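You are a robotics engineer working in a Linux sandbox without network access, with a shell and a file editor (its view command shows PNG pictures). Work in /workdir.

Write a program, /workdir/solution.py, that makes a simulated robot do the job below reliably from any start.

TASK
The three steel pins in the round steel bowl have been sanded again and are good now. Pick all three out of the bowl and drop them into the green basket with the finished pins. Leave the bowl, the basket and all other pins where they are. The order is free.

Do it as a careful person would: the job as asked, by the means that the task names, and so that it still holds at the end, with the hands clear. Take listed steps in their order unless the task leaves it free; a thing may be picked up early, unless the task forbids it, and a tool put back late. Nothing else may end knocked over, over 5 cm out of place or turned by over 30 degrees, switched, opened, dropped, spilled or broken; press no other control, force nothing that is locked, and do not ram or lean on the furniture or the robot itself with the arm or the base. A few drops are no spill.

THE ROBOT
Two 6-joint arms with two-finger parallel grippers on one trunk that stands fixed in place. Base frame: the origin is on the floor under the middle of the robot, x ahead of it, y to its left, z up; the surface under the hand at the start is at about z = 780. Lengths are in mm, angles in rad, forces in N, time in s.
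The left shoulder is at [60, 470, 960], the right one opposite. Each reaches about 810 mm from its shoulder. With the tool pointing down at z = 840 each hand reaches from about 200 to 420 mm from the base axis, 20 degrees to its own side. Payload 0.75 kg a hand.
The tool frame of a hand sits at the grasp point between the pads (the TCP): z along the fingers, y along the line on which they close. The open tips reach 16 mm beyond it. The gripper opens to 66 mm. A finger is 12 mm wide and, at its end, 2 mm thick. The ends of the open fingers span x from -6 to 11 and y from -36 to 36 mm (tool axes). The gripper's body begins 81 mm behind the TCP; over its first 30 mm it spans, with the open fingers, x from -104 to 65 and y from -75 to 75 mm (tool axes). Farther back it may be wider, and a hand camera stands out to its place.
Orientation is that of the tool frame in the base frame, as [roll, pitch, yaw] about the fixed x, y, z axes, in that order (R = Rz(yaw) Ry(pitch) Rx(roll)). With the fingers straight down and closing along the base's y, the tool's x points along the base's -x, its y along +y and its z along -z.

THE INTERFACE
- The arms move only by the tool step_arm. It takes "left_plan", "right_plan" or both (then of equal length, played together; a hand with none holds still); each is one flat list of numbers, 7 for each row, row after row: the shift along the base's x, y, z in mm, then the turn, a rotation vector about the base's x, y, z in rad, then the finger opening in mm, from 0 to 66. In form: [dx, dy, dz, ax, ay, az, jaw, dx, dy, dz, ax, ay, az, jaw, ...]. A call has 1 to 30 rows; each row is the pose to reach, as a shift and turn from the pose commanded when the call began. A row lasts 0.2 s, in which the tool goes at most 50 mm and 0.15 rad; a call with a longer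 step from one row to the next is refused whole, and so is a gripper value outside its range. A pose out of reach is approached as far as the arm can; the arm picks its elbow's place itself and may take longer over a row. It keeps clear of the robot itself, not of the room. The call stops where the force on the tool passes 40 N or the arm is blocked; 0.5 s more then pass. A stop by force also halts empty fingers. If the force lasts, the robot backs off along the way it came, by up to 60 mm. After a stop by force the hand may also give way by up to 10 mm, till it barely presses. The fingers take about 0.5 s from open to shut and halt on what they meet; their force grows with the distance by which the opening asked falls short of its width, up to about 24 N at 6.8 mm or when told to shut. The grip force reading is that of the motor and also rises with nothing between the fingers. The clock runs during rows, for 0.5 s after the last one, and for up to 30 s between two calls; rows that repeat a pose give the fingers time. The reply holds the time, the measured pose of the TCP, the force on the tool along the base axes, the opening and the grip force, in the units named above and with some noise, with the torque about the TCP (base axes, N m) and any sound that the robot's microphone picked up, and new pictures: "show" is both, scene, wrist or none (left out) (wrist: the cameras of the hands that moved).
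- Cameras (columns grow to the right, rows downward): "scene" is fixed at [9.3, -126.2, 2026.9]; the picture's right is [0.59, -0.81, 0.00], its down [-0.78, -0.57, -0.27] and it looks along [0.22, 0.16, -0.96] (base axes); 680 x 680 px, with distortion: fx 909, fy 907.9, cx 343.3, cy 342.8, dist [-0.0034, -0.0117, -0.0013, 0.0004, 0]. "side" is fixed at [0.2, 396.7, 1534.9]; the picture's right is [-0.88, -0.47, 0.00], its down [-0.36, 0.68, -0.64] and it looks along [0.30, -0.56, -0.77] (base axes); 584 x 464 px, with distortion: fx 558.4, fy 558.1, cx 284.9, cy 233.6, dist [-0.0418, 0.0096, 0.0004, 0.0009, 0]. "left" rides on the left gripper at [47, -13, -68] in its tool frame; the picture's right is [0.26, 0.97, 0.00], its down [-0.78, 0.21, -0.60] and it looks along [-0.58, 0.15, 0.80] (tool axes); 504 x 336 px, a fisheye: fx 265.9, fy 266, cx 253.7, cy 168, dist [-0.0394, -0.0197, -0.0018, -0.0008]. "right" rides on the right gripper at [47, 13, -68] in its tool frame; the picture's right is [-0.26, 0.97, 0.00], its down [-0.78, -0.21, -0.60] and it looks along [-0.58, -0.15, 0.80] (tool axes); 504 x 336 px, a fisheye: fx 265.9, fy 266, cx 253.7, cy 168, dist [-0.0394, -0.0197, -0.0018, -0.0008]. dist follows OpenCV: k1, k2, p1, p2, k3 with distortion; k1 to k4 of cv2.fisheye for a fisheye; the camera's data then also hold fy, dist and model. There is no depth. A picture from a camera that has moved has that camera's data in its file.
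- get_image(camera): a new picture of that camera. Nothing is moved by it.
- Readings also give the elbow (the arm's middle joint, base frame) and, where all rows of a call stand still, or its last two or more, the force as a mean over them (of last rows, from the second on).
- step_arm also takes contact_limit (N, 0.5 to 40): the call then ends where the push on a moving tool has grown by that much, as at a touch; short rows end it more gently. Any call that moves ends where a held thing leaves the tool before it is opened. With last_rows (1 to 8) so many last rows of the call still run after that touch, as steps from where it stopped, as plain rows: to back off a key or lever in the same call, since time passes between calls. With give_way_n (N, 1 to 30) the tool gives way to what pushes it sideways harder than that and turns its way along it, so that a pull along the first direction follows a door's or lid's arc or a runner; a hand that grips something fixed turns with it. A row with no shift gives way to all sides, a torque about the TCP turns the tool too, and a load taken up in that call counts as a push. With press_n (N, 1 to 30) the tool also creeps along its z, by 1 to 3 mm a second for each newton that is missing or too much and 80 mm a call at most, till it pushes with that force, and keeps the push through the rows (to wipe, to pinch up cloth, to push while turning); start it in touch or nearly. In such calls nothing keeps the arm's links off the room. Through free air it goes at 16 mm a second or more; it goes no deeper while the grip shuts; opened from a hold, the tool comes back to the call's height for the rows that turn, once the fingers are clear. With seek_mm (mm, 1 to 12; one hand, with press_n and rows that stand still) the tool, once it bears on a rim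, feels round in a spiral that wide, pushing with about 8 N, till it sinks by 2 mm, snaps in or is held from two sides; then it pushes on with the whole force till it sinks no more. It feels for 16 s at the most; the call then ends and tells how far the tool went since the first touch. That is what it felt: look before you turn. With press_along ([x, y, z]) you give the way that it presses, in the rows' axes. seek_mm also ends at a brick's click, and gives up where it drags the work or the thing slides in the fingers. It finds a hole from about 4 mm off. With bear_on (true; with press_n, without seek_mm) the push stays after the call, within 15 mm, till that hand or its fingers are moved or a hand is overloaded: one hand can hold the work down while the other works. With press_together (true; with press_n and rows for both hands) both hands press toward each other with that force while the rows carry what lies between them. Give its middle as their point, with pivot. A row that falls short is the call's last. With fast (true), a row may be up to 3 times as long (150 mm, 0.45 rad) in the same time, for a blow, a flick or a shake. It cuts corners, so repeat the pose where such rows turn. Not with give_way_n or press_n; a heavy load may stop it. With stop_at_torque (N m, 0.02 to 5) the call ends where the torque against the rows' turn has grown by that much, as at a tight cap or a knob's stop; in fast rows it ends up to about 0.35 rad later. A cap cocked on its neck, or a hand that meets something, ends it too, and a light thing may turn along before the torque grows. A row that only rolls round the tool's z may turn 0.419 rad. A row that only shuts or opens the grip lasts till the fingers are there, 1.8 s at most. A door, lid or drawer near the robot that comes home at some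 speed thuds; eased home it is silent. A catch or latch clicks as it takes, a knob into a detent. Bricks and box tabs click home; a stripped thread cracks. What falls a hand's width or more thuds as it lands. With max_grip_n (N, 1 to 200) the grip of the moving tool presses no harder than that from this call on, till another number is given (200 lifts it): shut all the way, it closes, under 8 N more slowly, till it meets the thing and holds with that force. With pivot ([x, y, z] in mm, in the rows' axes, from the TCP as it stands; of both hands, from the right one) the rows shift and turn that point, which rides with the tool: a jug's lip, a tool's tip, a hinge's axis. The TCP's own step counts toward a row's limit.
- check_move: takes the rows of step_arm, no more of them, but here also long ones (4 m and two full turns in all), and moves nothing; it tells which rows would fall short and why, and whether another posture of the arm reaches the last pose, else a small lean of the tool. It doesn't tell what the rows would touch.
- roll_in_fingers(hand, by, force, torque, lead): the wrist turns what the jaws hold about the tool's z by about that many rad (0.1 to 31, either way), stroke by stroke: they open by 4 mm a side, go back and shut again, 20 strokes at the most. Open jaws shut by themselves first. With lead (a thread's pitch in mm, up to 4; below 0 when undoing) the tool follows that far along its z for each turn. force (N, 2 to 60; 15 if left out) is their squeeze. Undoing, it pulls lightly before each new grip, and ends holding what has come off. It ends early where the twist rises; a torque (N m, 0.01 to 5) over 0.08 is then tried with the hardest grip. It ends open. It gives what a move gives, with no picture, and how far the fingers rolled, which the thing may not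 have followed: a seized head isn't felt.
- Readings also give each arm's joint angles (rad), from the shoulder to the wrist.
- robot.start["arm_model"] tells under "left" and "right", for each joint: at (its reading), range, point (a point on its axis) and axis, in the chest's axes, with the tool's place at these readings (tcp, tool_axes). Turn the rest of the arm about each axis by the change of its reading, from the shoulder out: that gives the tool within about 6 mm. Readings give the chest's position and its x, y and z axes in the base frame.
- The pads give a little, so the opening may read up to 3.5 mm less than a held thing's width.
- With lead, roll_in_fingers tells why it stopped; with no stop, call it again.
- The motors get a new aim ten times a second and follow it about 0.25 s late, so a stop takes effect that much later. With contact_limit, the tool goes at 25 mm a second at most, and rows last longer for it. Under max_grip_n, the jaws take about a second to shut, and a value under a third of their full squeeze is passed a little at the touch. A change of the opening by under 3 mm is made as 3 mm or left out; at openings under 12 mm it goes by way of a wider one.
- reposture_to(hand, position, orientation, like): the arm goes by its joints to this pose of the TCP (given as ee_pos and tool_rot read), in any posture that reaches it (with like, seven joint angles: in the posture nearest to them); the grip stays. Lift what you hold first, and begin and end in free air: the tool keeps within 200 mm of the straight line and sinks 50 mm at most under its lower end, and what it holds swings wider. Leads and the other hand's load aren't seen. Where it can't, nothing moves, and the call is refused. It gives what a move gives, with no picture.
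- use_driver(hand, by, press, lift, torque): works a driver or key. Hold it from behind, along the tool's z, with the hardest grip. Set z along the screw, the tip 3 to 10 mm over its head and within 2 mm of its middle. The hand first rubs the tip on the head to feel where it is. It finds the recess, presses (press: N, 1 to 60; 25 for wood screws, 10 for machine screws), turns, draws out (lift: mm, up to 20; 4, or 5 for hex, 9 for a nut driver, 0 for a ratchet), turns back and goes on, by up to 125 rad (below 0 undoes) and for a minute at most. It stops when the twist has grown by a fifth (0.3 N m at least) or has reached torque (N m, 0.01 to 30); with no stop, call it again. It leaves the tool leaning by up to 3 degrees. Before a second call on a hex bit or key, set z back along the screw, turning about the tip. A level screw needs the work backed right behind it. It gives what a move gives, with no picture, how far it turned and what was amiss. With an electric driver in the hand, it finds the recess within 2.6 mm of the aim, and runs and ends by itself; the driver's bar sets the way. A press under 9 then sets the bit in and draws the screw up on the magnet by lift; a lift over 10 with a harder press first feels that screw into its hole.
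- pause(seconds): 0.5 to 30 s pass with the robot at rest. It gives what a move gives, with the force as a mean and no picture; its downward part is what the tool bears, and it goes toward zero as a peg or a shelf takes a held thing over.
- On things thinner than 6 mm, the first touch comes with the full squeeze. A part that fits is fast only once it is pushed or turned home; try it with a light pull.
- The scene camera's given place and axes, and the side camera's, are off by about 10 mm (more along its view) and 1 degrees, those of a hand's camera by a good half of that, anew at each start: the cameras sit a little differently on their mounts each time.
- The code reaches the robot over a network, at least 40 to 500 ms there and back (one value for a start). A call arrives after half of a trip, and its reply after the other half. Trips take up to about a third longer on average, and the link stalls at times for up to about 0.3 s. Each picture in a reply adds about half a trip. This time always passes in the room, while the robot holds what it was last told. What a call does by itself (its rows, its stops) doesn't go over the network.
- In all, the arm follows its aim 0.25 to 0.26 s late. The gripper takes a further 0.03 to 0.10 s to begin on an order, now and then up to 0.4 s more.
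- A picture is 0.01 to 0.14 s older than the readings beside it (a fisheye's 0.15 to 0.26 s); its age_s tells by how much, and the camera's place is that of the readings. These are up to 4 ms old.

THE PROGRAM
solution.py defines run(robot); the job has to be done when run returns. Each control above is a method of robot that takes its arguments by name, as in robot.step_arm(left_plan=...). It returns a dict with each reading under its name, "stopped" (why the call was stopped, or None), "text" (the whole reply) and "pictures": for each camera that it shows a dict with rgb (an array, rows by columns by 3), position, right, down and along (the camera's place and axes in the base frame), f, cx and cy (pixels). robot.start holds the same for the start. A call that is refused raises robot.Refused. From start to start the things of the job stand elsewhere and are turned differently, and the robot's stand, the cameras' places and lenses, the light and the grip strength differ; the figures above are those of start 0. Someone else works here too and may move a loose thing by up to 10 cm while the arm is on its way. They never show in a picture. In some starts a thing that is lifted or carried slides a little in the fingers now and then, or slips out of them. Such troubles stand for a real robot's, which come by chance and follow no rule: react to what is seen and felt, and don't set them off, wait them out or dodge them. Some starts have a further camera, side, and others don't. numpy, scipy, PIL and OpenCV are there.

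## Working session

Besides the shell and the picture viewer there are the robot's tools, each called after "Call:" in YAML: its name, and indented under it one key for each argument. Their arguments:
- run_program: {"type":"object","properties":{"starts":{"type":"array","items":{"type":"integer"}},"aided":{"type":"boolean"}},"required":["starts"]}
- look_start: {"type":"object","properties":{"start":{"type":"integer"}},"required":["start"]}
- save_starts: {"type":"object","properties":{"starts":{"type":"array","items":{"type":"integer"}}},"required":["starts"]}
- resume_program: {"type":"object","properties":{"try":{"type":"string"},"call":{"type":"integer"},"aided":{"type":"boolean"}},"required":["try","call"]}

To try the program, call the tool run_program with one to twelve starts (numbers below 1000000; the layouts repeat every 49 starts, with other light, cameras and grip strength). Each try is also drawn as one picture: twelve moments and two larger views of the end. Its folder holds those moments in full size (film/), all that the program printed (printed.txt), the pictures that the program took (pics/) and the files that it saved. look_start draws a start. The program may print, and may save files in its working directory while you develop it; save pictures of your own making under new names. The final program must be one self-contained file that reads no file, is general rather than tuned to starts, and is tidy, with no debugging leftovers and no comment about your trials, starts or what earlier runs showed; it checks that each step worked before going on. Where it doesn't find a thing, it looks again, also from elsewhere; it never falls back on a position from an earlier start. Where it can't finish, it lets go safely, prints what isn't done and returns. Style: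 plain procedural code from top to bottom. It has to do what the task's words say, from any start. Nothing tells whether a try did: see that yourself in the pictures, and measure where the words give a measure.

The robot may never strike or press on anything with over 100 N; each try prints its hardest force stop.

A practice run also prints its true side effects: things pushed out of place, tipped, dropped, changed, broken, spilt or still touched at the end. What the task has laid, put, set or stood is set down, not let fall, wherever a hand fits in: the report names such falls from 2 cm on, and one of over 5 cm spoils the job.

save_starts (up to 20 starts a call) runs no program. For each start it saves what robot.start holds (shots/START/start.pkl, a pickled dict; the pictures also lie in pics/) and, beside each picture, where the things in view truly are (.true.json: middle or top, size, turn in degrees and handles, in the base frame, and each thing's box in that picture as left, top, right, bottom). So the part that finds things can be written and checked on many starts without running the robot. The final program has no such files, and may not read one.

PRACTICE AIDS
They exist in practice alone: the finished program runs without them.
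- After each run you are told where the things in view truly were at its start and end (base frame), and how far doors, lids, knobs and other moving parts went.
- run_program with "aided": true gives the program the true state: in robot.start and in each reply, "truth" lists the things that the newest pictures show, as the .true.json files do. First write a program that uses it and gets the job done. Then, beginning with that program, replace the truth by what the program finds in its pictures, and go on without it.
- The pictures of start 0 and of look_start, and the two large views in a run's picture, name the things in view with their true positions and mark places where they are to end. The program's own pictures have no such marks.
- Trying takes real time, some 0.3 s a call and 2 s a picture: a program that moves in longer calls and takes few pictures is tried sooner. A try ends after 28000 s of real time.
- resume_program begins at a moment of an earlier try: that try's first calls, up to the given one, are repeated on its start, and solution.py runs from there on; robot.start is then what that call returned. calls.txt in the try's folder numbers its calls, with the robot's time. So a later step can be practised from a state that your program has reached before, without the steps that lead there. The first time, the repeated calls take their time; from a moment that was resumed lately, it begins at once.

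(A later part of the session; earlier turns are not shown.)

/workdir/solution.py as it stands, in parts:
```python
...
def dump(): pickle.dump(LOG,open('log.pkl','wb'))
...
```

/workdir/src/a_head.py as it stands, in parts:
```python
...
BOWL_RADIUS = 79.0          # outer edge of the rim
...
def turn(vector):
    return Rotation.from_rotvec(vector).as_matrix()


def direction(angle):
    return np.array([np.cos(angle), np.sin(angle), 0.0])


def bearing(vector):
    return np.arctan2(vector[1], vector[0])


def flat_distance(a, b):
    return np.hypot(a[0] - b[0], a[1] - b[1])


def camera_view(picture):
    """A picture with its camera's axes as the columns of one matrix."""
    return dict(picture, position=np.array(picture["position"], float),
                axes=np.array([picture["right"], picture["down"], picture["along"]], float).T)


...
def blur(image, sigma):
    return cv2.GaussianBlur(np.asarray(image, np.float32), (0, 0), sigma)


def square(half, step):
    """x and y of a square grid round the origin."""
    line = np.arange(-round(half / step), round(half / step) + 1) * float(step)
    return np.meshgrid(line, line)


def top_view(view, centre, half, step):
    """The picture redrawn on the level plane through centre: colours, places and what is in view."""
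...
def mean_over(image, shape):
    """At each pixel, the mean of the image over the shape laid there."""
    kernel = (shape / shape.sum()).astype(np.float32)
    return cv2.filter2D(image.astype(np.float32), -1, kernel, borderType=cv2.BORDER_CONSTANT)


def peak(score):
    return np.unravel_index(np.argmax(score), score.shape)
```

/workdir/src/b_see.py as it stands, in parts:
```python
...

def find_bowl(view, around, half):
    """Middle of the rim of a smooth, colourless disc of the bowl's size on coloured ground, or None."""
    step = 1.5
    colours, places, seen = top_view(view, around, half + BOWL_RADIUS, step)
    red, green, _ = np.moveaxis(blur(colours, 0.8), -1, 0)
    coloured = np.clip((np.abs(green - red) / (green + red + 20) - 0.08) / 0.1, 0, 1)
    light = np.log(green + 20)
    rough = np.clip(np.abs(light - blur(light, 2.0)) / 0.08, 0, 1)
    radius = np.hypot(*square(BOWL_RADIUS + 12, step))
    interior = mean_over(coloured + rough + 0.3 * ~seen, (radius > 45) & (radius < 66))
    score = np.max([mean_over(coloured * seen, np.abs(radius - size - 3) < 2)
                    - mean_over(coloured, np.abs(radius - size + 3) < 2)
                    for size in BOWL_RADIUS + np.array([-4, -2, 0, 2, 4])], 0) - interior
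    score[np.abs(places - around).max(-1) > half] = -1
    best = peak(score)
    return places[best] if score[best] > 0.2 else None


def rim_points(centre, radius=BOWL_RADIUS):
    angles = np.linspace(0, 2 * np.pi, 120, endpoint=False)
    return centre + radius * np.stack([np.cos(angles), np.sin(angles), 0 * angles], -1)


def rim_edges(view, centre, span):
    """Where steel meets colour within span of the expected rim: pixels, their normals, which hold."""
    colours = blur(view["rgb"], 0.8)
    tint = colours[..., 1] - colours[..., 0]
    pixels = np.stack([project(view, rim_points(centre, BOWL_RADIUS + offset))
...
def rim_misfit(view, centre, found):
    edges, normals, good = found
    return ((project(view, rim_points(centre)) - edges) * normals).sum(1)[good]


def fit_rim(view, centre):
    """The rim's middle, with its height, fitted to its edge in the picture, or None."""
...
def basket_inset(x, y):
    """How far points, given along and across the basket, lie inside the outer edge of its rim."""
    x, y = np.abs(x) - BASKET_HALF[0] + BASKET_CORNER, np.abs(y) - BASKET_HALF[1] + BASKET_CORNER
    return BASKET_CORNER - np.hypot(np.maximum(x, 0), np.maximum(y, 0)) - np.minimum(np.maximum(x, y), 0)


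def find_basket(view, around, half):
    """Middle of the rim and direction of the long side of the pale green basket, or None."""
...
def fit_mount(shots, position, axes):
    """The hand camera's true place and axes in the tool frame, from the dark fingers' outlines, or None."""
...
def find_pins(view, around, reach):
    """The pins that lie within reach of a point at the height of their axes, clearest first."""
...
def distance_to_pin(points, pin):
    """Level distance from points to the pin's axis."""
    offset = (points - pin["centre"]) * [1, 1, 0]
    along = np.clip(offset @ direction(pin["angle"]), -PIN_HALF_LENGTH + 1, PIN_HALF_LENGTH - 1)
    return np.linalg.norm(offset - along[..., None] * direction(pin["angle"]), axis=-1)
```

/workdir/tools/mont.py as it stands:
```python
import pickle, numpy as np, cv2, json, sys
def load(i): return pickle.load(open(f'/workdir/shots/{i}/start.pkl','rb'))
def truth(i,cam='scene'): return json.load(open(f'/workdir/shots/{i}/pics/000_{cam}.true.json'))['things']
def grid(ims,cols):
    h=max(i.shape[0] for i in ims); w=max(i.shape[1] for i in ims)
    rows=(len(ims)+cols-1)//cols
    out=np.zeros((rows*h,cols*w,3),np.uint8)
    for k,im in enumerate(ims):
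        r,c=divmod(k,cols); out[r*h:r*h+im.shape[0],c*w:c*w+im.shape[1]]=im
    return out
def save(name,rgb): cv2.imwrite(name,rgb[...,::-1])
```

```bash
cd /workdir; python3 - <<'E'
s=open('src/b_see.py').read()
a=s.index('def find_bowl'); b=s.index('def rim_points')
s=s[:a]+'''def find_bowl(view, around, half):
    """Middle of the rim of a smooth, colourless disc of the bowl's size on coloured ground, or None."""
    step = 2.0
    colours, places, seen = top_view(view, around, half + BOWL_RADIUS + 10, step)
    red, green, _ = np.moveaxis(blur(colours, 0.7), -1, 0)
    tint = (green - red) / (green + red + 20)
    light = np.log(green + 20)
    flaws = np.clip(np.abs(light - blur(light, 1.5)) / 0.08, 0, 1) + np.clip((np.abs(tint) - 0.1) / 0.1, 0, 1)
    radius = np.hypot(*square(BOWL_RADIUS, step))
    sizes = BOWL_RADIUS + np.array([-4.0, 0.0, 4.0])
    rings = np.zeros((len(sizes),) + tint.shape, np.float32)

    def shifted(image, offset):
        return np.roll(image, (-round(offset[1] / step), -round(offset[0] / step)), (0, 1))

    for outward in rim_points(np.zeros(3), 1.0)[::3]:
        outside, inside = shifted(tint, 4 * outward), shifted(tint, -4 * outward)
        edge = np.clip(np.abs(outside - inside) / 0.12, 0, 1) * (np.abs(inside) < 0.12) * seen
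        for ring, size in zip(rings, sizes):
            ring += shifted(edge, size * outward) / 40
    score = rings.max(0) - 0.6 * mean_over(flaws, (radius > 45) & (radius < 66))
    score[np.abs(places - around).max(-1) > half] = -1
    best = peak(score)
    return places[best] if score[best] > 0.25 else None


'''+s[b:]
open('src/b_see.py','w').write(s)
E
cat src/a_head.py src/b_see.py | sed 's/^    return places\[best\] if score/    print("%.2f/%.2f"%(score[best],score[np.linalg.norm(places-places[best],axis=-1)>25].max()),end=" ")\n&/' > tools/see.py
python3 - <<'E'
import sys,time; sys.path.insert(0,'tools')
from mont import load,truth
from see import *
for i in range(20):
    s=load(i); T=truth(i); c=np.mean([o['centre'] for o in T if o['name']=='rejected pin'],0)
    print(i,end=': ')
    for cam in ('scene','side'):
        v=camera_view(s['pictures'][cam]); t=time.time()
        w=find_bowl(v,np.array([400,0,835.5]),350)
        print(None if w is None else (w-c)[:2].round(),end=' | ')
    print('%.1fs'%(time.time()-t))
E
```

```text
sed: -e expression #1, char 55: unknown option to 's'
Traceback (most recent call last):
  File "<stdin>", line 5, in <module>
NameError: name 'np' is not defined
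```

```bash
cd /workdir; cat src/a_head.py src/b_see.py | sed 's#^    return places\[best\] if score#    print("%.2f/%.2f"%(score[best],score[np.linalg.norm(places-places[best],axis=-1)>25].max()),end=" ")\n&#' > tools/see.py
python3 - <<'E'
import sys,time; sys.path.insert(0,'tools')
from mont import load,truth
from see import *
for i in range(20):
    s=load(i); T=truth(i); c=np.mean([o['centre'] for o in T if o['name']=='rejected pin'],0)
    print(i,end=': ')
    for cam in ('scene','side'):
        v=camera_view(s['pictures'][cam]); t=time.time()
        w=find_bowl(v,np.array([400,0,835.5]),350)
        print(None if w is None else (w-c)[:2].round(),end=' | ')
    print('%.1fs'%(time.time()-t))
E
```

```text
0: 0.64/0.34 [-12.  -1.] | 0.83/0.16 [ 10. -13.] | 0.1s
1: 0.44/0.35 [ 16. -21.] | 0.68/0.11 [-4.  3.] | 0.1s
2: 0.70/0.31 [14.  5.] | 0.55/0.15 [-10.  -7.] | 0.1s
3: 0.79/0.26 [-18.  25.] | 0.67/0.13 [ 8. 11.] | 0.1s
4: 0.75/0.14 [8. 1.] | 0.78/0.19 [22. -9.] | 0.1s
5: 0.59/0.10 [-10.   1.] | 0.58/0.26 [18. 17.] | 0.1s
6: 0.80/0.20 [-6. -7.] | 0.39/0.17 [0. 3.] | 0.1s
7: 0.66/0.27 [4. 3.] | 0.66/0.10 [26. 11.] | 0.1s
8: 0.62/0.09 [0. 1.] | 0.77/0.14 [0. 1.] | 0.1s
9: 0.81/0.07 [12. 15.] | 0.62/0.14 [-2. -1.] | 0.1s
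10: 0.76/0.11 [-24. -19.] | 0.59/0.10 [6. 5.] | 0.1s
11: 0.81/0.26 [14. -5.] | 0.65/0.17 [-10.   1.] | 0.1s
12: 0.64/0.20 [14.  7.] | 0.83/0.15 [10. 11.] | 0.1s
13: 0.81/0.12 [-2. -7.] | 0.55/0.13 [ 8. 11.] | 0.1s
14: 0.63/0.16 [8. 7.] | 0.84/0.15 [-2. -1.] | 0.1s
15: 0.73/0.19 [8. 5.] | 0.75/0.12 [10. -7.] | 0.1s
16: 0.81/0.20 [-8. -5.] | 0.55/0.11 [ -4. -13.] | 0.1s
17: 0.47/0.28 [ -8. -19.] | 0.55/0.14 [-2. -9.] | 0.1s
18: 0.71/0.13 [-6.  3.] | 0.60/0.13 [  4. -17.] | 0.1s
19: 0.69/0.07 [-4.  9.] | 0.81/0.21 [-12.   3.] | 0.1s
```

```bash
cd /workdir; cat > src/c_arm.py <<'E'
# ---------------------------------------------------------------- moving an arm

def read_pose(reading, hand):
    return np.array(reading[hand + "_ee_pos"], float), Rotation.from_euler("xyz", reading[hand + "_tool_rot"]).as_matrix()


def new_arm(robot, hand):
    """All that is known of one arm: its last reading and command, and its calibration."""
    start = robot.start
    position, axes = read_pose(start, hand)
    camera = camera_view(start["pictures"][hand])
    shoulder = np.array(start["chest position"]) + np.array(start["chest axes"]).T @ start["arm_model"][hand]["point"][1]
    return {"robot": robot, "hand": hand, "shoulder": shoulder, "reading": start, "aim": (position, axes),
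            "jaw": 66.0, "lean": np.eye(3),
            "mount": (axes.T @ (camera["position"] - position), axes.T @ camera["axes"])}


def tip_pose(arm):
    """Where the fingertips are, and the tool's true axes."""
    position, axes = read_pose(arm["reading"], arm["hand"])
    return position + arm["lean"] @ axes @ TIP, arm["lean"] @ axes


def opening(arm):
    return arm["reading"][arm["hand"] + "_opening"]


def shift(arm, move=(0, 0, 0), rotation=(0, 0, 0), pace=25.0, rest=0, **options):
    """Shift and turn the command, by pace mm a row on average; False where the call was stopped."""
    move, rotation = np.array(move, float), np.array(rotation, float)
    count = int(np.clip(np.ceil(max(np.linalg.norm(move) / pace, np.linalg.norm(rotation) / 0.09)), 1, 30 - rest))
    shares = np.arange(1, count + 1) / count
    shares = np.r_[(shares + (1 - np.cos(np.pi * shares)) / 2) / 2, np.ones(rest)]
    plan = [float(value) for share in shares for value in (*(share * move), *(share * rotation), arm["jaw"])]
    arm["reading"] = arm["robot"].step_arm(**{arm["hand"] + "_plan": plan}, **options)
    if arm["reading"]["stopped"] or "out of reach" in arm["reading"]["text"]:
        arm["aim"] = read_pose(arm["reading"], arm["hand"])
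        return False
    arm["aim"] = (arm["aim"][0] + move, turn(rotation) @ arm["aim"][1])
    return True


def go(arm, tip, axes, **options):
    """Send the fingertips straight to a place, with the tool truly along the given axes."""
    position, aimed = arm["aim"]
    rotation = Rotation.from_matrix(arm["lean"].T @ axes @ aimed.T).as_rotvec()
    return shift(arm, tip - axes @ TIP - position, rotation, **options)


def set_jaw(arm, width, **options):
    arm["jaw"] = width
    return shift(arm, **options)


def reaching_axes(arm, tip, heading):
    """Tool axes with the camera facing along heading and the fingers as nearly down as the reach allows."""
    down = np.stack([-direction(heading), direction(heading + np.pi / 2), -UP], 1)
    hinge = direction(bearing(tip - arm["shoulder"]) - np.pi / 2)
    for tilt in np.radians(np.arange(0, 86)):
        axes = turn(tilt * hinge) @ down
        wrist = tip - axes @ TIP - WRIST_TO_TCP * (arm["lean"].T @ axes)[:, 2]
        if np.linalg.norm(wrist - arm["shoulder"]) <= WRIST_REACH:
            return axes
    return None


def steer(arm, error, sink=0.0):
    """Move the fingertips sideways and down. The stiff wrist makes the first millimetres, the soft arm the rest."""
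    fingers = arm["aim"][1][:, 2]
    swing = error * min(1.0, 4.0 / max(np.linalg.norm(error), 1e-6))
    rotation = np.cross(fingers, swing) / (WRIST_TO_TCP + TIP[2])
    return shift(arm, np.cross(rotation, WRIST_TO_TCP * fingers) + error - swing - sink * UP, rotation, pace=6.0)


def shoot(arm):
    """A picture from the hand's camera, taken once the arm has come to rest."""
    for _ in range(6):
        before = tip_pose(arm)[0]
        shift(arm, show="wrist")
        if np.linalg.norm(tip_pose(arm)[0] - before) < 1.5:
            break
    return {"picture": arm["reading"]["pictures"][arm["hand"]], "opening": opening(arm),
            "pose": read_pose(arm["reading"], arm["hand"])}


def hand_view(arm, shot):
    """A shot with its camera and the fingers where the calibration puts them."""
    position, axes = shot["pose"][0], arm["lean"] @ shot["pose"][1]
    fingers = [position + ((FINGER_OUTLINE + [0, shot["opening"] / 2, 0]) * [1, side, 1]) @ axes.T for side in (-1, 1)]
    return dict(shot["picture"], position=position + axes @ arm["mount"][0], axes=axes @ arm["mount"][1], fingers=fingers)


def fixed_view(robot, name):
    return camera_view(robot.get_image(camera=name)["pictures"][name])


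E
cat > src/d_job.py <<'E'
# ---------------------------------------------------------------- the job

HULL = np.array([[x, side * y, z] for side in (-1, 1) for x, y, z in
                 [(9, 8, 16), (-2, 8, 16), (15, 22, -15), (-12, 22, -15), (28, 45, -40), (-20, 45, -40), (62, 27, -62),
                  (65, 30, -81), (30, 75, -81), (-30, 75, -81), (-104, 35, -81)]], float)


def park(arm):
    side = np.sign(arm["shoulder"][1])
    tip = arm["shoulder"] + [210, -30 * side, 90]
    go(arm, tip, reaching_axes(arm, tip, 0.0), pace=35.0)


def view_bowl(arm, bowl, back, aside, above):
    heading = bearing(bowl - arm["shoulder"])
    tip = bowl - back * direction(heading) + aside * direction(heading + np.pi / 2) + above * UP
    go(arm, tip, reaching_axes(arm, tip, heading), rest=2)
    return shoot(arm)


def locate_bowl(arm, shot, guess):
    view = hand_view(arm, shot)
    rough = find_bowl(view, guess, 130)
    return None if rough is None else fit_rim(view, rough)


def calibrate(arm, bowl):
    arm["jaw"] = 66.0
    shots = [view_bowl(arm, bowl, 10, 0, 130)]
    for width in (44.0, 24.0):
        set_jaw(arm, width)
        shots.append(shoot(arm))
    arm["jaw"] = 66.0
    mount = fit_mount(shots, *arm["mount"])
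    if mount is None:
        return None
    arm["mount"] = mount
    bowl = locate_bowl(arm, shots[0], bowl)
    shots, middles = [], []
    for back, aside, above in ((50, 25, 115), (30, -25, 85), (22, 0, 45)):
        shots.append(view_bowl(arm, bowl, back, aside, above))
        bowl = locate_bowl(arm, shots[-1], bowl)
        middles.append(bowl)
    found = [rim_edges(hand_view(arm, shot), middle, 2.5) for shot, middle in zip(shots, middles)]

    def misfit(guess):
        leaning = dict(arm, lean=turn(guess[3:]))
        return np.concatenate([rim_misfit(hand_view(leaning, shot), guess[:3], edges)
                               for shot, edges in zip(shots, found)] + [guess[3:] / 0.03])

    fit = least_squares(misfit, np.r_[bowl, Rotation.from_matrix(arm["lean"]).as_rotvec()], x_scale="jac")
    fit = least_squares(misfit, fit.x, loss="cauchy", x_scale="jac")
    arm["lean"] = turn(fit.x[3:])
    note("lean", np.degrees(fit.x[3:]), fit.x[:3], np.median(np.abs(fit.fun)), len(fit.fun))
    return fit.x[:3]


def note(*a):
    pass


def plan_grasp(arm, pin, others, bowl):
    """Room round the fingers, place and heading for the best grasp of the pin."""
    outward = bearing(pin["centre"] - arm["shoulder"])
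    heading = outward + (pin["angle"] - outward + np.pi / 2) % np.pi - np.pi / 2
    along, across = direction(heading), direction(heading + np.pi / 2)
    options = []
    for slide in (0.0, -3.0, 3.0):
        for left in (6.0, 7.5, 9.0):
            for right in (6.0, 7.5, 9.0):
                middle = pin["centre"] + slide * along
                tips = np.array([middle + side * across + end * along for side in (left + 0.5, -right - 0.5) for end in (-5, 0, 5)])
                room = min([left - 3, right - 3] + [distance_to_pin(tips, other).min() - 3.5 for other in others])
                if bowl is not None:
                    room = min(room, BOWL_FLOOR_RADIUS + 5 - np.linalg.norm((tips - bowl)[:, :2], axis=1).max())
                options.append({"room": room + 0.05 * (left + right) - 0.2 * abs(slide), "heading": heading, "jaw": left + right,
                                "tip": middle + (left - right) / 2 * across, "pin": pin})
    return max(options, key=lambda option: option["room"])


def pick(arm, pins, bowl):
    grasp = max((plan_grasp(arm, pin, [other for other in pins if other is not pin], bowl) for pin in pins),
                key=lambda option: option["room"])
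    floor = grasp["pin"]["centre"][2] - PIN_AXIS_HEIGHT
    hover = grasp["tip"] + 28 * UP - 4 * direction(grasp["heading"])
    axes = reaching_axes(arm, hover, grasp["heading"])
    arm["jaw"] = 36.0
    go(arm, hover + 35 * UP, axes)
    go(arm, hover, axes, pace=15.0, rest=1)
    close = find_pins(hand_view(arm, shoot(arm)), grasp["pin"]["centre"], 30)
    if not close:
        return False
    pin = min(close, key=lambda other: flat_distance(other["centre"], grasp["pin"]["centre"]))
    note("refind", pin["centre"] - grasp["pin"]["centre"], np.degrees(pin["angle"] - grasp["pin"]["angle"]), pin["match"])
    grasp = plan_grasp(arm, pin, [other for other in close if other is not pin], bowl)
    arm["jaw"] = grasp["jaw"]
    for attempt in range(10):
        tip = tip_pose(arm)[0]
        error = (grasp["tip"] - tip) * [1, 1, 0]
        note("steer", error @ direction(grasp["heading"]), error @ direction(grasp["heading"] + np.pi / 2), tip[2] - floor)
        if abs(error @ direction(grasp["heading"] + np.pi / 2)) < 0.7 and np.linalg.norm(error) < 2 and tip[2] - floor < 14:
            break
        steer(arm, error, np.clip(tip[2] - floor - 11.5, 0, 10))
    for height in (4.0, -4.0):
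        tip = tip_pose(arm)[0]
        steer(arm, (grasp["tip"] - tip) * [0.6, 0.6, 0], tip[2] - floor - height)
        tip = tip_pose(arm)[0]
        error = (grasp["tip"] - tip) * [1, 1, 0]
        note("down", error @ direction(grasp["heading"]), error @ direction(grasp["heading"] + np.pi / 2), tip[2] - floor, arm["reading"]["right_contact_force"])
    shoot(arm)
    set_jaw(arm, 0.0, rest=2)
    note("shut", opening(arm), tip_pose(arm)[0][2] - floor, grasp["jaw"], grasp["room"])
    shift(arm, 45 * UP, pace=10.0)
    note("lifted", opening(arm), tip_pose(arm)[0][2] - floor)
    return opening(arm) > 1.2


def release_pose(arm, basket, used):
    x, y = square(BASKET_HALF[0], 5.0)
    inside = basket_inset(x, y) >= 56
    along, across = direction(basket["angle"]), direction(basket["angle"] + np.pi / 2)
    spots = basket["centre"] + x[inside, None] * along + y[inside, None] * across
    spots = [spot for spot in spots if all(flat_distance(spot, other) > 18 for other in used)]
    spot = min(spots, key=lambda place: flat_distance(place, arm["shoulder"]))
    floor = basket["centre"][2] - BASKET_HEIGHT + 5
    for height in np.arange(8.0, 110.0, 2.0):
        tip = np.array([spot[0], spot[1], floor + height])
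        axes = reaching_axes(arm, tip, bearing(tip - arm["shoulder"]))
        if axes is None:
            continue
        points = tip + (HULL - TIP) @ axes.T - basket["centre"]
        surface = np.interp(basket_inset(points @ along, points @ across), [25, 48], [12, -BASKET_HEIGHT + 5])
        if (points[:, 2] > surface).all():
            return tip, axes
    return None


def deliver(arm, basket, used):
    tip, axes = release_pose(arm, basket, used)
    high = basket["centre"][2] + 30
    here, now = tip_pose(arm)
    note("rise", go(arm, np.r_[here[:2], high + 10], now), arm["reading"]["stopped"], opening(arm))
    above = np.r_[tip[:2], max(high, tip[2] + 30)]
    note("carry", go(arm, above, reaching_axes(arm, above, bearing(tip - arm["shoulder"]))), arm["reading"]["stopped"], opening(arm))
    if opening(arm) < 1.2:
        return False
    note("lower", go(arm, tip, axes, pace=12.0), arm["reading"]["stopped"], opening(arm), tip, tip_pose(arm)[0], np.degrees(np.arccos(-axes[2, 2])))
    for _ in range(2):
        gap = tip_pose(arm)[0][2] - tip[2]
        if gap > 3:
            shift(arm, -gap * UP, pace=6.0)
    shoot(arm)
    note("side", fixed_view(arm["robot"], "side") is None, tip_pose(arm)[0], arm["reading"]["right_contact_force"])
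    set_jaw(arm, 20.0, rest=2)
    note("open", [line for line in arm["reading"]["text"].split("\n") if "sound" in line or "hear" in line])
    used.append(tip)
    go(arm, above + 15 * UP, reaching_axes(arm, above + 15 * UP, bearing(tip - arm["shoulder"])))
    return True


def run(robot):
    left, arm = new_arm(robot, "left"), new_arm(robot, "right")
    park(left)
    park(arm)
    scene = fixed_view(robot, "scene")
    seen = find_bowl(scene, np.array([400, 0, TABLE_Z + BOWL_RIM_HEIGHT]), 350)
    bowl = calibrate(arm, seen)
    offset = bowl - seen
    used = []
    for _ in range(7):
        arm["jaw"] = 66.0
        shot = view_bowl(arm, bowl, 22, 0, 45)
        bowl = locate_bowl(arm, shot, bowl)
        pins = find_pins(hand_view(arm, shot), bowl + (PIN_AXIS_HEIGHT - BOWL_DEPTH) * UP, 48)
        note("pins", bowl, [(pin["centre"][:2] - bowl[:2], np.degrees(pin["angle"]), pin["match"]) for pin in pins])
        if not pins:
            break
        if pick(arm, pins, bowl):
            basket = find_basket(fixed_view(robot, "scene"), np.array([450, 100, TABLE_Z + BASKET_HEIGHT - 2]), 350)
            basket["centre"] = basket["centre"] + offset
            deliver(arm, basket, used)
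            go(arm, bowl + 65 * UP, reaching_axes(arm, bowl + 65 * UP, bearing(bowl - arm["shoulder"])))
    park(arm)
    fixed_view(robot, "scene")
E
cat > tools/devwrap.py <<'E'


# ======== development wrapper (never part of the final program) ========
import pickle as _pk, traceback as _tb
_LOG=[]; _TXT=[]
def _f(a):
    if isinstance(a,np.ndarray): return '['+' '.join('%.1f'%v for v in a.ravel())+']' if a.size<10 else 'arr'
    if isinstance(a,(float,np.floating)): return '%.2f'%a
    if isinstance(a,(list,tuple)): return '('+', '.join(_f(v) for v in a)+')'
    if isinstance(a,dict): return 'view' if 'rgb' in a else 'arm' if 'robot' in a else 'shot' if 'picture' in a else '{'+' '.join(k+':'+_f(v) for k,v in a.items() if k!='pin')+'}'
    return str(a)
_N=[0,0.0]
def note(*a): _TXT.append('#%d t%.0f '%tuple(_N)+' '.join(_f(v) for v in a))
class _Robot:
    def __init__(s,r): s.r=r; s.start=r.start; s.Refused=r.Refused
    def __getattr__(s,n):
        def call(**k):
            out=getattr(s.r,n)(**k); _N[0]+=1; _N[1]=out.get('t',_N[1]); _LOG.append(('call',n,k,out))
            extra=[l for l in out['text'].split('\n') if n!='get_image' and not l.startswith(('t:','left_','right_','chest','right joints','left joints'))]
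            if out.get('stopped') or extra: note('  !!',n,out.get('stopped'),extra)
            return out
        return call
def _wrap(name,keep):
    fn=globals()[name]
    def w(*a,**k):
        out=fn(*a,**k)
        if keep: _LOG.append(('fn',name,[x for x in a if not (isinstance(x,dict) and 'robot' in x)],out))
        note('  .',name,out if name!='fit_mount' or out is None else out[0]); return out
    globals()[name]=w
for _n in ('find_bowl','fit_rim','find_basket','fit_mount','find_pins'): _wrap(_n,True)
for _n in globals().get('_TRACE',()): _wrap(_n,False)
_run=run
def run(robot):
    _LOG.append(('start','',{},robot.start))
    try: _run(_Robot(robot))
    except Exception: _TXT.append(_tb.format_exc()); print(_tb.format_exc()[-600:])
    _pk.dump(_LOG,open('log.pkl','wb')); open('notes.txt','w').write('\n'.join(_TXT)+'\n')
E
cat src/[a-d]_*.py tools/devwrap.py > solution.py; python3 -c "import solution"
```

```text
(no output)
```

Call:
run_program:
  starts: [3]

```text
start 3: the program ran to its end; ended at 108 s after 86 calls; force stops 0; side effects: none; picture: runs/005_start3/film.png
truly, at the start (base frame, mm): rejected pin middle [296.0, -52.0, 788.0], turned -82.0 degrees; green basket middle [508.0, 218.0, 817.0], turned -85.0 degrees; rejected pin middle [310.0, -57.0, 788.0], turned 95.0 degrees; rejected pin middle [324.0, -55.0, 788.0], turned -96.0 degrees; steel bowl middle [310.0, -55.0, 809.0], turned -90.0 degrees; rough pin middle [366.0, -125.0, 784.0], turned -156.0 degrees; rough pin middle [403.0, -184.0, 793.0], turned 30.0 degrees; rough pin middle [415.0, -195.0, 800.0], turned -138.0 degrees; rough pin middle [352.0, -191.0, 784.0], turned 62.0 degrees; rough pin middle [389.0, -209.0, 795.0], turned -165.0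 degrees; rough pin middle [357.0, -207.0, 788.0], turned -153.0 degrees; rough pin middle [402.0, -162.0, 784.0], turned 36.0 degrees; rough pin middle [443.0, -152.0, 797.0], turned 99.0 degrees; rough pin middle [388.0, -186.0, 784.0], turned -9.0 degrees; rough pin middle [393.0, -218.0, 796.0], turned -170.0 degrees; rough pin middle [412.0, -191.0, 792.0], turned 56.0 degrees
truly, at the end (base frame, mm): rejected pin middle [384.0, 149.0, 787.0], turned -96.0 degrees; green basket middle [508.0, 218.0, 817.0], turned -85.0 degrees; rejected pin middle [386.0, 183.0, 787.0], turned 28.0 degrees; rejected pin middle [428.0, 134.0, 787.0], turned -147.0 degrees; on-off key middle [289.0, 519.0, 817.0], slid to -0.0 (shut 0.0, open 2.0); tare key middle [282.0, 555.0, 817.0], slid to -0.0 (shut 0.0, open 2.0); sanding sponge middle [305.0, -322.0, 793.0]; parts scale middle [342.0, 587.0, 802.0], turned -80.0 degrees; rough pin middle [390.0, -331.0, 784.0], turned 125.0 degrees; rough pin middle [429.0, -385.0, 784.0], turned 35.0 degrees; rough pin middle [388.0, -315.0, 784.0], turned -47.0 degrees; pink rag middle [359.0, -590.0, 783.0], its own corners [[305.0, -546.0, 781.0], [303.0, -551.0, 783.0], [304.0, -553.0, 784.0], [307.0, -548.0, 787.0]], 27% lying open; rough pin middle [371.0, -293.0, 784.0], turned 83.0 degrees; rough pin middle [418.0, -329.0, 784.0], turned 59.0 degrees; rough pin middle [393.0, -303.0, 784.0], turned 128.0 degrees; rough pin middle [415.0, -318.0, 784.0], turned 47.0 degrees
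truly, parts that move: on-off key slides from 0 (shut) to 2 (open) mm: -0 at the start, -0 to -0 on the way, -0 at the end; tare key slides from 0 (shut) to 2 (open) mm: -0 at the start, -0 to -0 on the way, -0 at the end
```

```bash
cd /workdir && ls -la . src tools runs && cat src/a_head.py src/b_see.py
```

```text
.:
total 68
drwxr-xr-x  9 agent agent  4096 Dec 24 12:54 .
drwxr-xr-x 22 root  root   4096 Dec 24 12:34 ..
drwxr-xr-x  2 agent agent  4096 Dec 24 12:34 pics
drwxr-xr-x 11 agent agent  4096 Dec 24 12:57 runs
drwxr-xr-x 22 agent agent  4096 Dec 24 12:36 shots
-rw-r--r--  1 agent agent 31093 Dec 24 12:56 solution.py
drwxr-xr-x  2 agent agent  4096 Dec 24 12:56 src
drwxr-xr-x  3 agent agent  4096 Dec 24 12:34 start0
drwxr-xr-x  2 agent agent  4096 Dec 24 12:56 tools
drwxr-xr-x  2 agent agent  4096 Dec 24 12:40 view

runs:
total 44
drwxr-xr-x 11 agent agent 4096 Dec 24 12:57 .
drwxr-xr-x  9 agent agent 4096 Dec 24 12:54 ..
drwxr-xr-x  4 agent agent 4096 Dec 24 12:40 002_start0
drwxr-xr-x  4 agent agent 4096 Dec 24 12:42 003_start1
drwxr-xr-x  4 agent agent 4096 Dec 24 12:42 003_start2
drwxr-xr-x  4 agent agent 4096 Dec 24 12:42 003_start3
drwxr-xr-x  4 agent agent 4096 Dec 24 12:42 003_start4
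drwxr-xr-x  4 agent agent 4096 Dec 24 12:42 003_start6
drwxr-xr-x  4 agent agent 4096 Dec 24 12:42 003_start7
drwxr-xr-x  4 agent agent 4096 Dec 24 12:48 004_start1
drwxr-xr-x  4 agent agent 4096 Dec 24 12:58 005_start3

src:
total 48
drwxr-xr-x 2 agent agent  4096 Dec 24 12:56 .
drwxr-xr-x 9 agent agent  4096 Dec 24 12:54 ..
-rw-r--r-- 1 agent agent  4118 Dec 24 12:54 a_head.py
-rw-r--r-- 1 agent agent 11923 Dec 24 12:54 b_see.py
-rw-r--r-- 1 agent agent  4415 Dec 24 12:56 c_arm.py
-rw-r--r-- 1 agent agent  8726 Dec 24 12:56 d_job.py

tools:
total 76
drwxr-xr-x 2 agent agent  4096 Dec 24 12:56 .
drwxr-xr-x 9 agent agent  4096 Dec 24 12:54 ..
-rw-r--r-- 1 agent agent   993 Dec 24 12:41 cam.py
-rw-r--r-- 1 agent agent  1911 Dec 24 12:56 devwrap.py
-rw-r--r-- 1 agent agent   844 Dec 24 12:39 e1.py
-rw-r--r-- 1 agent agent   711 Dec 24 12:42 e2.py
-rw-r--r-- 1 agent agent   737 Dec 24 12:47 e3.py
-rw-r--r-- 1 agent agent  1201 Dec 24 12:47 explib.py
-rw-r--r-- 1 agent agent  1105 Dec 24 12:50 feat.py
-rw-r--r-- 1 agent agent  2155 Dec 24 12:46 fing.pkl
-rw-r--r-- 1 agent agent  5240 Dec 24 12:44 fing.py
-rw-r--r-- 1 agent agent   682 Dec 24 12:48 kin.py
-rw-r--r-- 1 agent agent   566 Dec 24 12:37 mont.py
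-rw-r--r-- 1 agent agent  3380 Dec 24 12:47 rim.py
-rw-r--r-- 1 agent agent 16146 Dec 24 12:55 see.py
"""Pick the three pins out of the steel bowl and drop them into the green basket.

A fixed camera finds the bowl and the basket. The hand's camera is calibrated on
its own fingers and on the bowl's rim, and then guides the fingertips to each pin.
Lengths are in mm and angles in rad; places are in the base frame as the arm reads it.
"""
import cv2
import numpy as np
from scipy.ndimage import map_coordinates
from scipy.optimize import least_squares, minimize
from scipy.spatial.transform import Rotation

# The things of the job.
PIN_COUNT = 3
TABLE_Z = 780.0
BOWL_RADIUS = 79.0          # outer edge of the rim
BOWL_RIM_HEIGHT = 55.5      # that edge above the table
BOWL_DEPTH = 52.5           # from that edge down to the floor
BOWL_FLOOR_RADIUS = 37.0
BASKET_HALF = np.array([177.0, 114.0])
BASKET_CORNER = 60.0
BASKET_HEIGHT = 74.0
PIN_HALF_LENGTH = 16.0
PIN_AXIS_HEIGHT = 4.5

# The hand, in tool axes.
TIP = np.array([3.5, 0.0, 16.0])    # midway between the fingertips
FINGER_OUTLINE = np.array([[14.5, 15.1, -15.0], [8.4, 0.4, 16.7], [-1.4, -0.1, 15.5], [-11.1, 2.6, -10.9]])
WRIST_TO_TCP = 200.0
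WRIST_REACH = 588.0                 # from the shoulder, with the elbow still a little bent
UP = np.array([0.0, 0.0, 1.0])


# ---------------------------------------------------------------- geometry

def turn(vector):
    return Rotation.from_rotvec(vector).as_matrix()


def direction(angle):
    return np.array([np.cos(angle), np.sin(angle), 0.0])


def bearing(vector):
    return np.arctan2(vector[1], vector[0])


def flat_distance(a, b):
    return np.hypot(a[0] - b[0], a[1] - b[1])


def camera_view(picture):
    """A picture with its camera's axes as the columns of one matrix."""
    return dict(picture, position=np.array(picture["position"], float),
                axes=np.array([picture["right"], picture["down"], picture["along"]], float).T)


def project(view, points):
    """Pixels of the given points."""
    x, y, z = np.moveaxis((np.asarray(points, float) - view["position"]) @ view["axes"], -1, 0)
    k = view.get("dist", np.zeros(5))
    if view.get("model") == "fisheye":
        radius = np.hypot(x, y) + 1e-9
        angle = np.minimum(np.arctan2(radius, z), 1.4)
        scale = angle * np.polyval([k[3], k[2], k[1], k[0], 1.0], angle ** 2) / radius
        u, v = x * scale, y * scale
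    else:
        x, y = x / np.maximum(z, 1.0), y / np.maximum(z, 1.0)
        r2 = np.minimum(x * x + y * y, 1.0)
        scale = np.polyval([k[4], k[1], k[0], 1.0], r2)
        u = x * scale + 2 * k[2] * x * y + k[3] * (r2 + 2 * x * x)
        v = y * scale + 2 * k[3] * x * y + k[2] * (r2 + 2 * y * y)
    return np.stack([view["cx"] + view["f"] * u, view["cy"] + view.get("fy", view["f"]) * v], -1)


def sample(image, pixels):
    return map_coordinates(image, [pixels[..., 1], pixels[..., 0]], order=1, mode="nearest")


def in_picture(view, pixels):
    height, width = view["rgb"].shape[:2]
    return ((pixels > 2) & (pixels < [width - 3, height - 3])).all(-1)


def blur(image, sigma):
    return cv2.GaussianBlur(np.asarray(image, np.float32), (0, 0), sigma)


def square(half, step):
    """x and y of a square grid round the origin."""
    line = np.arange(-round(half / step), round(half / step) + 1) * float(step)
    return np.meshgrid(line, line)


def top_view(view, centre, half, step):
    """The picture redrawn on the level plane through centre: colours, places and what is in view."""
    x, y = square(half, step)
    places = np.stack([x, y, 0 * x], -1) + centre
    pixels = project(view, places).astype(np.float32)
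    colours = cv2.remap(view["rgb"].astype(np.float32), pixels[..., 0], pixels[..., 1],
                        cv2.INTER_LINEAR, borderMode=cv2.BORDER_REPLICATE)
    return colours, places, in_picture(view, pixels)


def mean_over(image, shape):
    """At each pixel, the mean of the image over the shape laid there."""
    kernel = (shape / shape.sum()).astype(np.float32)
    return cv2.filter2D(image.astype(np.float32), -1, kernel, borderType=cv2.BORDER_CONSTANT)


def peak(score):
    return np.unravel_index(np.argmax(score), score.shape)


# ---------------------------------------------------------------- finding things in pictures

def find_bowl(view, around, half):
    """Middle of the rim of a smooth, colourless disc of the bowl's size on coloured ground, or None."""
    step = 2.0
    colours, places, seen = top_view(view, around, half + BOWL_RADIUS + 10, step)
    red, green, _ = np.moveaxis(blur(colours, 0.7), -1, 0)
    tint = (green - red) / (green + red + 20)
    light = np.log(green + 20)
    flaws = np.clip(np.abs(light - blur(light, 1.5)) / 0.08, 0, 1) + np.clip((np.abs(tint) - 0.1) / 0.1, 0, 1)
    radius = np.hypot(*square(BOWL_RADIUS, step))
    sizes = BOWL_RADIUS + np.array([-4.0, 0.0, 4.0])
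    rings = np.zeros((len(sizes),) + tint.shape, np.float32)

    def shifted(image, offset):
        return np.roll(image, (-round(offset[1] / step), -round(offset[0] / step)), (0, 1))

    for outward in rim_points(np.zeros(3), 1.0)[::3]:
        outside, inside = shifted(tint, 4 * outward), shifted(tint, -4 * outward)
        edge = np.clip(np.abs(outside - inside) / 0.12, 0, 1) * (np.abs(inside) < 0.12) * seen
        for ring, size in zip(rings, sizes):
            ring += shifted(edge, size * outward) / 40
    score = rings.max(0) - 0.6 * mean_over(flaws, (radius > 45) & (radius < 66))
    score[np.abs(places - around).max(-1) > half] = -1
    best = peak(score)
    return places[best] if score[best] > 0.25 else None


def rim_points(centre, radius=BOWL_RADIUS):
    angles = np.linspace(0, 2 * np.pi, 120, endpoint=False)
    return centre + radius * np.stack([np.cos(angles), np.sin(angles), 0 * angles], -1)


def rim_edges(view, centre, span):
    """Where steel meets colour within span of the expected rim: pixels, their normals, which hold."""
    colours = blur(view["rgb"], 0.8)
    tint = colours[..., 1] - colours[..., 0]
    pixels = np.stack([project(view, rim_points(centre, BOWL_RADIUS + offset))
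                       for offset in np.linspace(-span, span, 57)], 1)
    normals = pixels[:, -1] - pixels[:, 0]
    normals /= np.linalg.norm(normals, axis=1, keepdims=True)
    inside, outside = [sample(tint, pixels + side * 1.5 * normals[:, None]) for side in (-1, 1)]
    strength = np.abs(outside - inside) * (np.abs(outside) > np.abs(inside))
    best = strength.argmax(1)
    rows = np.arange(len(best))
    edges = pixels[rows, best]
    good = (best > 0) & (best < 56) & (strength[rows, best] > 12) & in_picture(view, edges)
    return edges, normals, good & ~behind_fingers(view, edges)


def rim_misfit(view, centre, found):
    edges, normals, good = found
    return ((project(view, rim_points(centre)) - edges) * normals).sum(1)[good]


def fit_rim(view, centre):
    """The rim's middle, with its height, fitted to its edge in the picture, or None."""
    for span in (7.0, 4.0, 2.5):
        found = rim_edges(view, centre, span)
        if found[2].sum() < 30:
            return None
        fit = least_squares(lambda middle: rim_misfit(view, middle, found), centre, loss="cauchy")
        centre = fit.x
    return centre if (np.abs(fit.fun) < 1.5).sum() >= 30 else None


def basket_inset(x, y):
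    """How far points, given along and across the basket, lie inside the outer edge of its rim."""
    x, y = np.abs(x) - BASKET_HALF[0] + BASKET_CORNER, np.abs(y) - BASKET_HALF[1] + BASKET_CORNER
    return BASKET_CORNER - np.hypot(np.maximum(x, 0), np.maximum(y, 0)) - np.minimum(np.maximum(x, y), 0)


def find_basket(view, around, half):
    """Middle of the rim and direction of the long side of the pale green basket, or None."""
    step = 3.0
    colours, places, seen = top_view(view, around, half + BASKET_HALF[0], step)
    red, green, blue = np.moveaxis(colours, -1, 0)
    greenish = seen & (green > 1.08 * red + 4) & (green > blue)
    if greenish.sum() < 1000:
        return None
    mat = np.percentile(green[greenish], 30)
    pale = greenish * np.clip((green / mat - 1.3) / 0.3, 0, 1) * np.clip((green / (blue + 1) - 1.02) / 0.06, 0, 1)
    hidden = ~seen | ((np.ptp(colours, axis=-1) < 0.2 * green) & (green < 1.5 * mat))
    evidence = np.where(hidden, 0, 2 * pale - 1)
    x, y = square(BASKET_HALF[0] + 45, step)
    candidates = []
    for angle in np.radians(np.arange(0, 180, 6)):
        inset = basket_inset(x * np.cos(angle) + y * np.sin(angle), y * np.cos(angle) - x * np.sin(angle))
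        score = mean_over(evidence, (inset > 0) & (inset < 30)) - mean_over(np.maximum(evidence, 0), (inset < 0) & (inset > -25))
        candidates.append((score.max(), *places[peak(score)][:2], angle))
    inset = basket_inset(x, y)
    band = np.abs(inset) < 9
    weight = np.clip(inset[band] / 3, -1, 1)
    smooth = blur(evidence, 0.7)

    def mismatch(pose):
        middle, angle, scale = pose[:2], pose[2] / 150, 1 + pose[3] / 150
        points = middle + scale * (x[band, None] * direction(angle)[:2] + y[band, None] * direction(angle + np.pi / 2)[:2])
        return 1e-3 * pose[3] ** 2 - np.mean(weight * sample(smooth, (points - places[0, 0, :2]) / step)) / np.abs(weight).mean()

    _, middle_x, middle_y, angle = max(candidates)
    first = np.array([middle_x, middle_y, 150 * angle, 0])
    fit = minimize(mismatch, first, method="Nelder-Mead",
                   options={"initial_simplex": first + 4 * np.eye(5, 4), "xatol": 0.2, "fatol": 1e-3})
    if -fit.fun < 0.3:
        return None
    return {"centre": np.array([fit.x[0], fit.x[1], around[2]]), "angle": fit.x[2] / 150, "match": -fit.fun}


def finger_outline(opening):
    """Points along the outline of both fingers, a point just ahead of each, and the finger's side."""
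    corners = FINGER_OUTLINE
    runs = [(corners[0], corners[1], np.linspace(0.04, 0.96, 14)), (corners[1], corners[2], np.linspace(0.15, 0.85, 5)),
            (corners[2], corners[3], np.linspace(0.04, 0.96, 14))]
    points, ahead = [np.vstack([(a + (b - a) * (share[:, None] + lead) + [0, opening / 2, 0]) * [1, side, 1]
                                for side in (-1, 1) for a, b, share in runs]) for lead in (0.0, 0.01)]
    return points, ahead, np.repeat([-1, 1], len(points) // 2)


def behind_fingers(view, pixels):
    """Which of the pixels show a finger of the hand that carries the camera."""
    hidden = np.zeros(view["rgb"].shape[:2], np.uint8)
    for outline in view.get("fingers", []):
        corners = project(view, outline)
        base = [corners[-1] + 4 * (corners[-1] - corners[-2]), corners[0] + 4 * (corners[0] - corners[1])]
        cv2.fillPoly(hidden, [np.vstack([corners, base]).round().astype(np.int32)], 1)
    return sample(cv2.dilate(hidden, np.ones((5, 5), np.uint8)).astype(np.float32), pixels) > 0.5


def fit_mount(shots, position, axes):
    """The hand camera's true place and axes in the tool frame, from the dark fingers' outlines, or None."""
    def mounted(shot, change):
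        return dict(shot["picture"], position=position + change[:3], axes=turn(change[3:]) @ axes)

    def outline_pixels(shot, change):
        points, ahead, side = finger_outline(shot["opening"])
        pixels = project(mounted(shot, change), points)
        along = project(mounted(shot, change), ahead) - pixels
        along /= np.linalg.norm(along, axis=1, keepdims=True)
        return pixels, np.stack([-along[:, 1], along[:, 0]], -1) * side[:, None]

    def misfit(change):
        parts = [((outline_pixels(shot, change)[0] - edges) * normals).sum(1)[good]
                 for shot, (edges, normals, good) in zip(shots, found)]
        return np.concatenate(parts + [change[:3] / 10, change[3:] / 0.015])

    lights = [blur(shot["picture"]["rgb"].max(2), 0.8) for shot in shots]
    line = np.arange(-21.0, 21.1, 1.5)
    shifts = np.stack(np.meshgrid(line, line, line[::2]), -1).reshape(-1, 3)
    contrast = 0
    for shot, light in zip(shots, lights):
        normals = outline_pixels(shot, np.zeros(6))[1][::2]
        pixels = project(mounted(shot, np.zeros(6)), finger_outline(shot["opening"])[0][::2] - shifts[:, None])
        ratio = (sample(light, pixels + 3.5 * normals) + 12) / (sample(light, pixels - 3.5 * normals) + 12)
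        contrast = contrast + np.clip(np.log(ratio), -0.3, 0.6).mean(1)
    change = np.r_[shifts[contrast.argmax()], 0, 0, 0]
    for span in (6.0, 4.0, 2.5):
        found = []
        for shot, light in zip(shots, lights):
            pixels, normals = outline_pixels(shot, change)
            across = pixels[:, None] + np.linspace(-span, span, 41)[:, None] * normals[:, None]
            inner = sample(light, across - 3 * normals[:, None])
            rise = sample(light, across + normals[:, None]) - sample(light, across - normals[:, None])
            rise *= inner < np.percentile(inner[:, 0], 80) + 15
            best = rise.argmax(1)
            rows = np.arange(len(best))
            found.append((across[rows, best], normals, (best > 0) & (best < 40) & (rise[rows, best] > 12)))
        fit = least_squares(misfit, change, loss="cauchy", f_scale=0.5, x_scale="jac")
        change = fit.x
    if (np.abs(fit.fun) < 1.0).sum() < 30 * len(shots):
        return None
    return position + change[:3], turn(change[3:]) @ axes


def pin_likeness(colours):
    """0 to 1 for each pixel of a top view: the pins are redder than the steel round them, and ribbed."""
    red, green, blue = np.moveaxis(np.log(blur(colours, 1.0) + 25), -1, 0)
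    redness = red - green - 0.5 * (green - blue)
    ground = cv2.medianBlur(np.clip(128 + 400 * redness, 0, 255).astype(np.uint8), 71) / 400 - 0.32
    light = np.log(colours[..., 1] + 25)
    ribs = blur(np.abs(blur(light, 0.7) - blur(light, 2.0)), 1.5)
    return np.clip((redness - ground - 0.008) / 0.035, 0, 1) * np.clip(ribs / 0.02, 0.3, 1)


def find_pins(view, around, reach):
    """The pins that lie within reach of a point at the height of their axes, clearest first."""
    step = 0.5
    colours, places, seen = top_view(view, around, reach + 22, step)
    seen &= ~behind_fingers(view, project(view, places))
    likeness = (pin_likeness(colours) * seen).astype(np.float32)
    x, y = square(22, step)

    def stencil(angle):
        along = np.abs(x * np.cos(angle) + y * np.sin(angle)) - PIN_HALF_LENGTH
        across = np.abs(y * np.cos(angle) - x * np.sin(angle))
        body = np.clip(2.8 - across, 0, 1) * np.clip(-along, 0, 1)
        flanks = np.clip(1.5 - np.abs(across - 4.7), 0, 1) * (along < -4)
        ends = np.clip(1.5 - np.abs(along - 2), 0, 1) * (across < 2.5)
        return body / body.sum() - 0.5 * flanks / flanks.sum() - 0.15 * ends / ends.sum()

    def mismatch(pose):
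        patch = cv2.getRectSubPix(likeness, x.shape, (float(pose[0]), float(pose[1])))
        return -np.sum(patch * stencil(pose[2] / 20))

    angles = np.radians(np.arange(0, 180, 6))
    stencils = [stencil(angle).astype(np.float32) for angle in angles]
    pins = []
    while len(pins) < PIN_COUNT + 2:
        scores = np.array([cv2.filter2D(likeness, -1, kernel, borderType=cv2.BORDER_CONSTANT) for kernel in stencils])
        scores[:, np.linalg.norm(places - around, axis=-1) > reach] = 0
        index, row, column = peak(scores)
        if scores[index, row, column] < 0.25:
            break
        first = np.array([column, row, 20 * angles[index]])
        fit = minimize(mismatch, first, method="Nelder-Mead",
                       options={"initial_simplex": first + np.eye(4, 3), "xatol": 0.1, "fatol": 1e-3})
        centre, angle = places[0, 0] + step * np.r_[fit.x[:2], 0], fit.x[2] / 20
        pins.append({"centre": centre, "angle": angle, "match": -fit.fun})
        likeness[distance_to_pin(places, pins[-1]) < 3.5] = 0
    return pins


def distance_to_pin(points, pin):
    """Level distance from points to the pin's axis."""
    offset = (points - pin["centre"]) * [1, 1, 0]
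    along = np.clip(offset @ direction(pin["angle"]), -PIN_HALF_LENGTH + 1, PIN_HALF_LENGTH - 1)
    return np.linalg.norm(offset - along[..., None] * direction(pin["angle"]), axis=-1)
```

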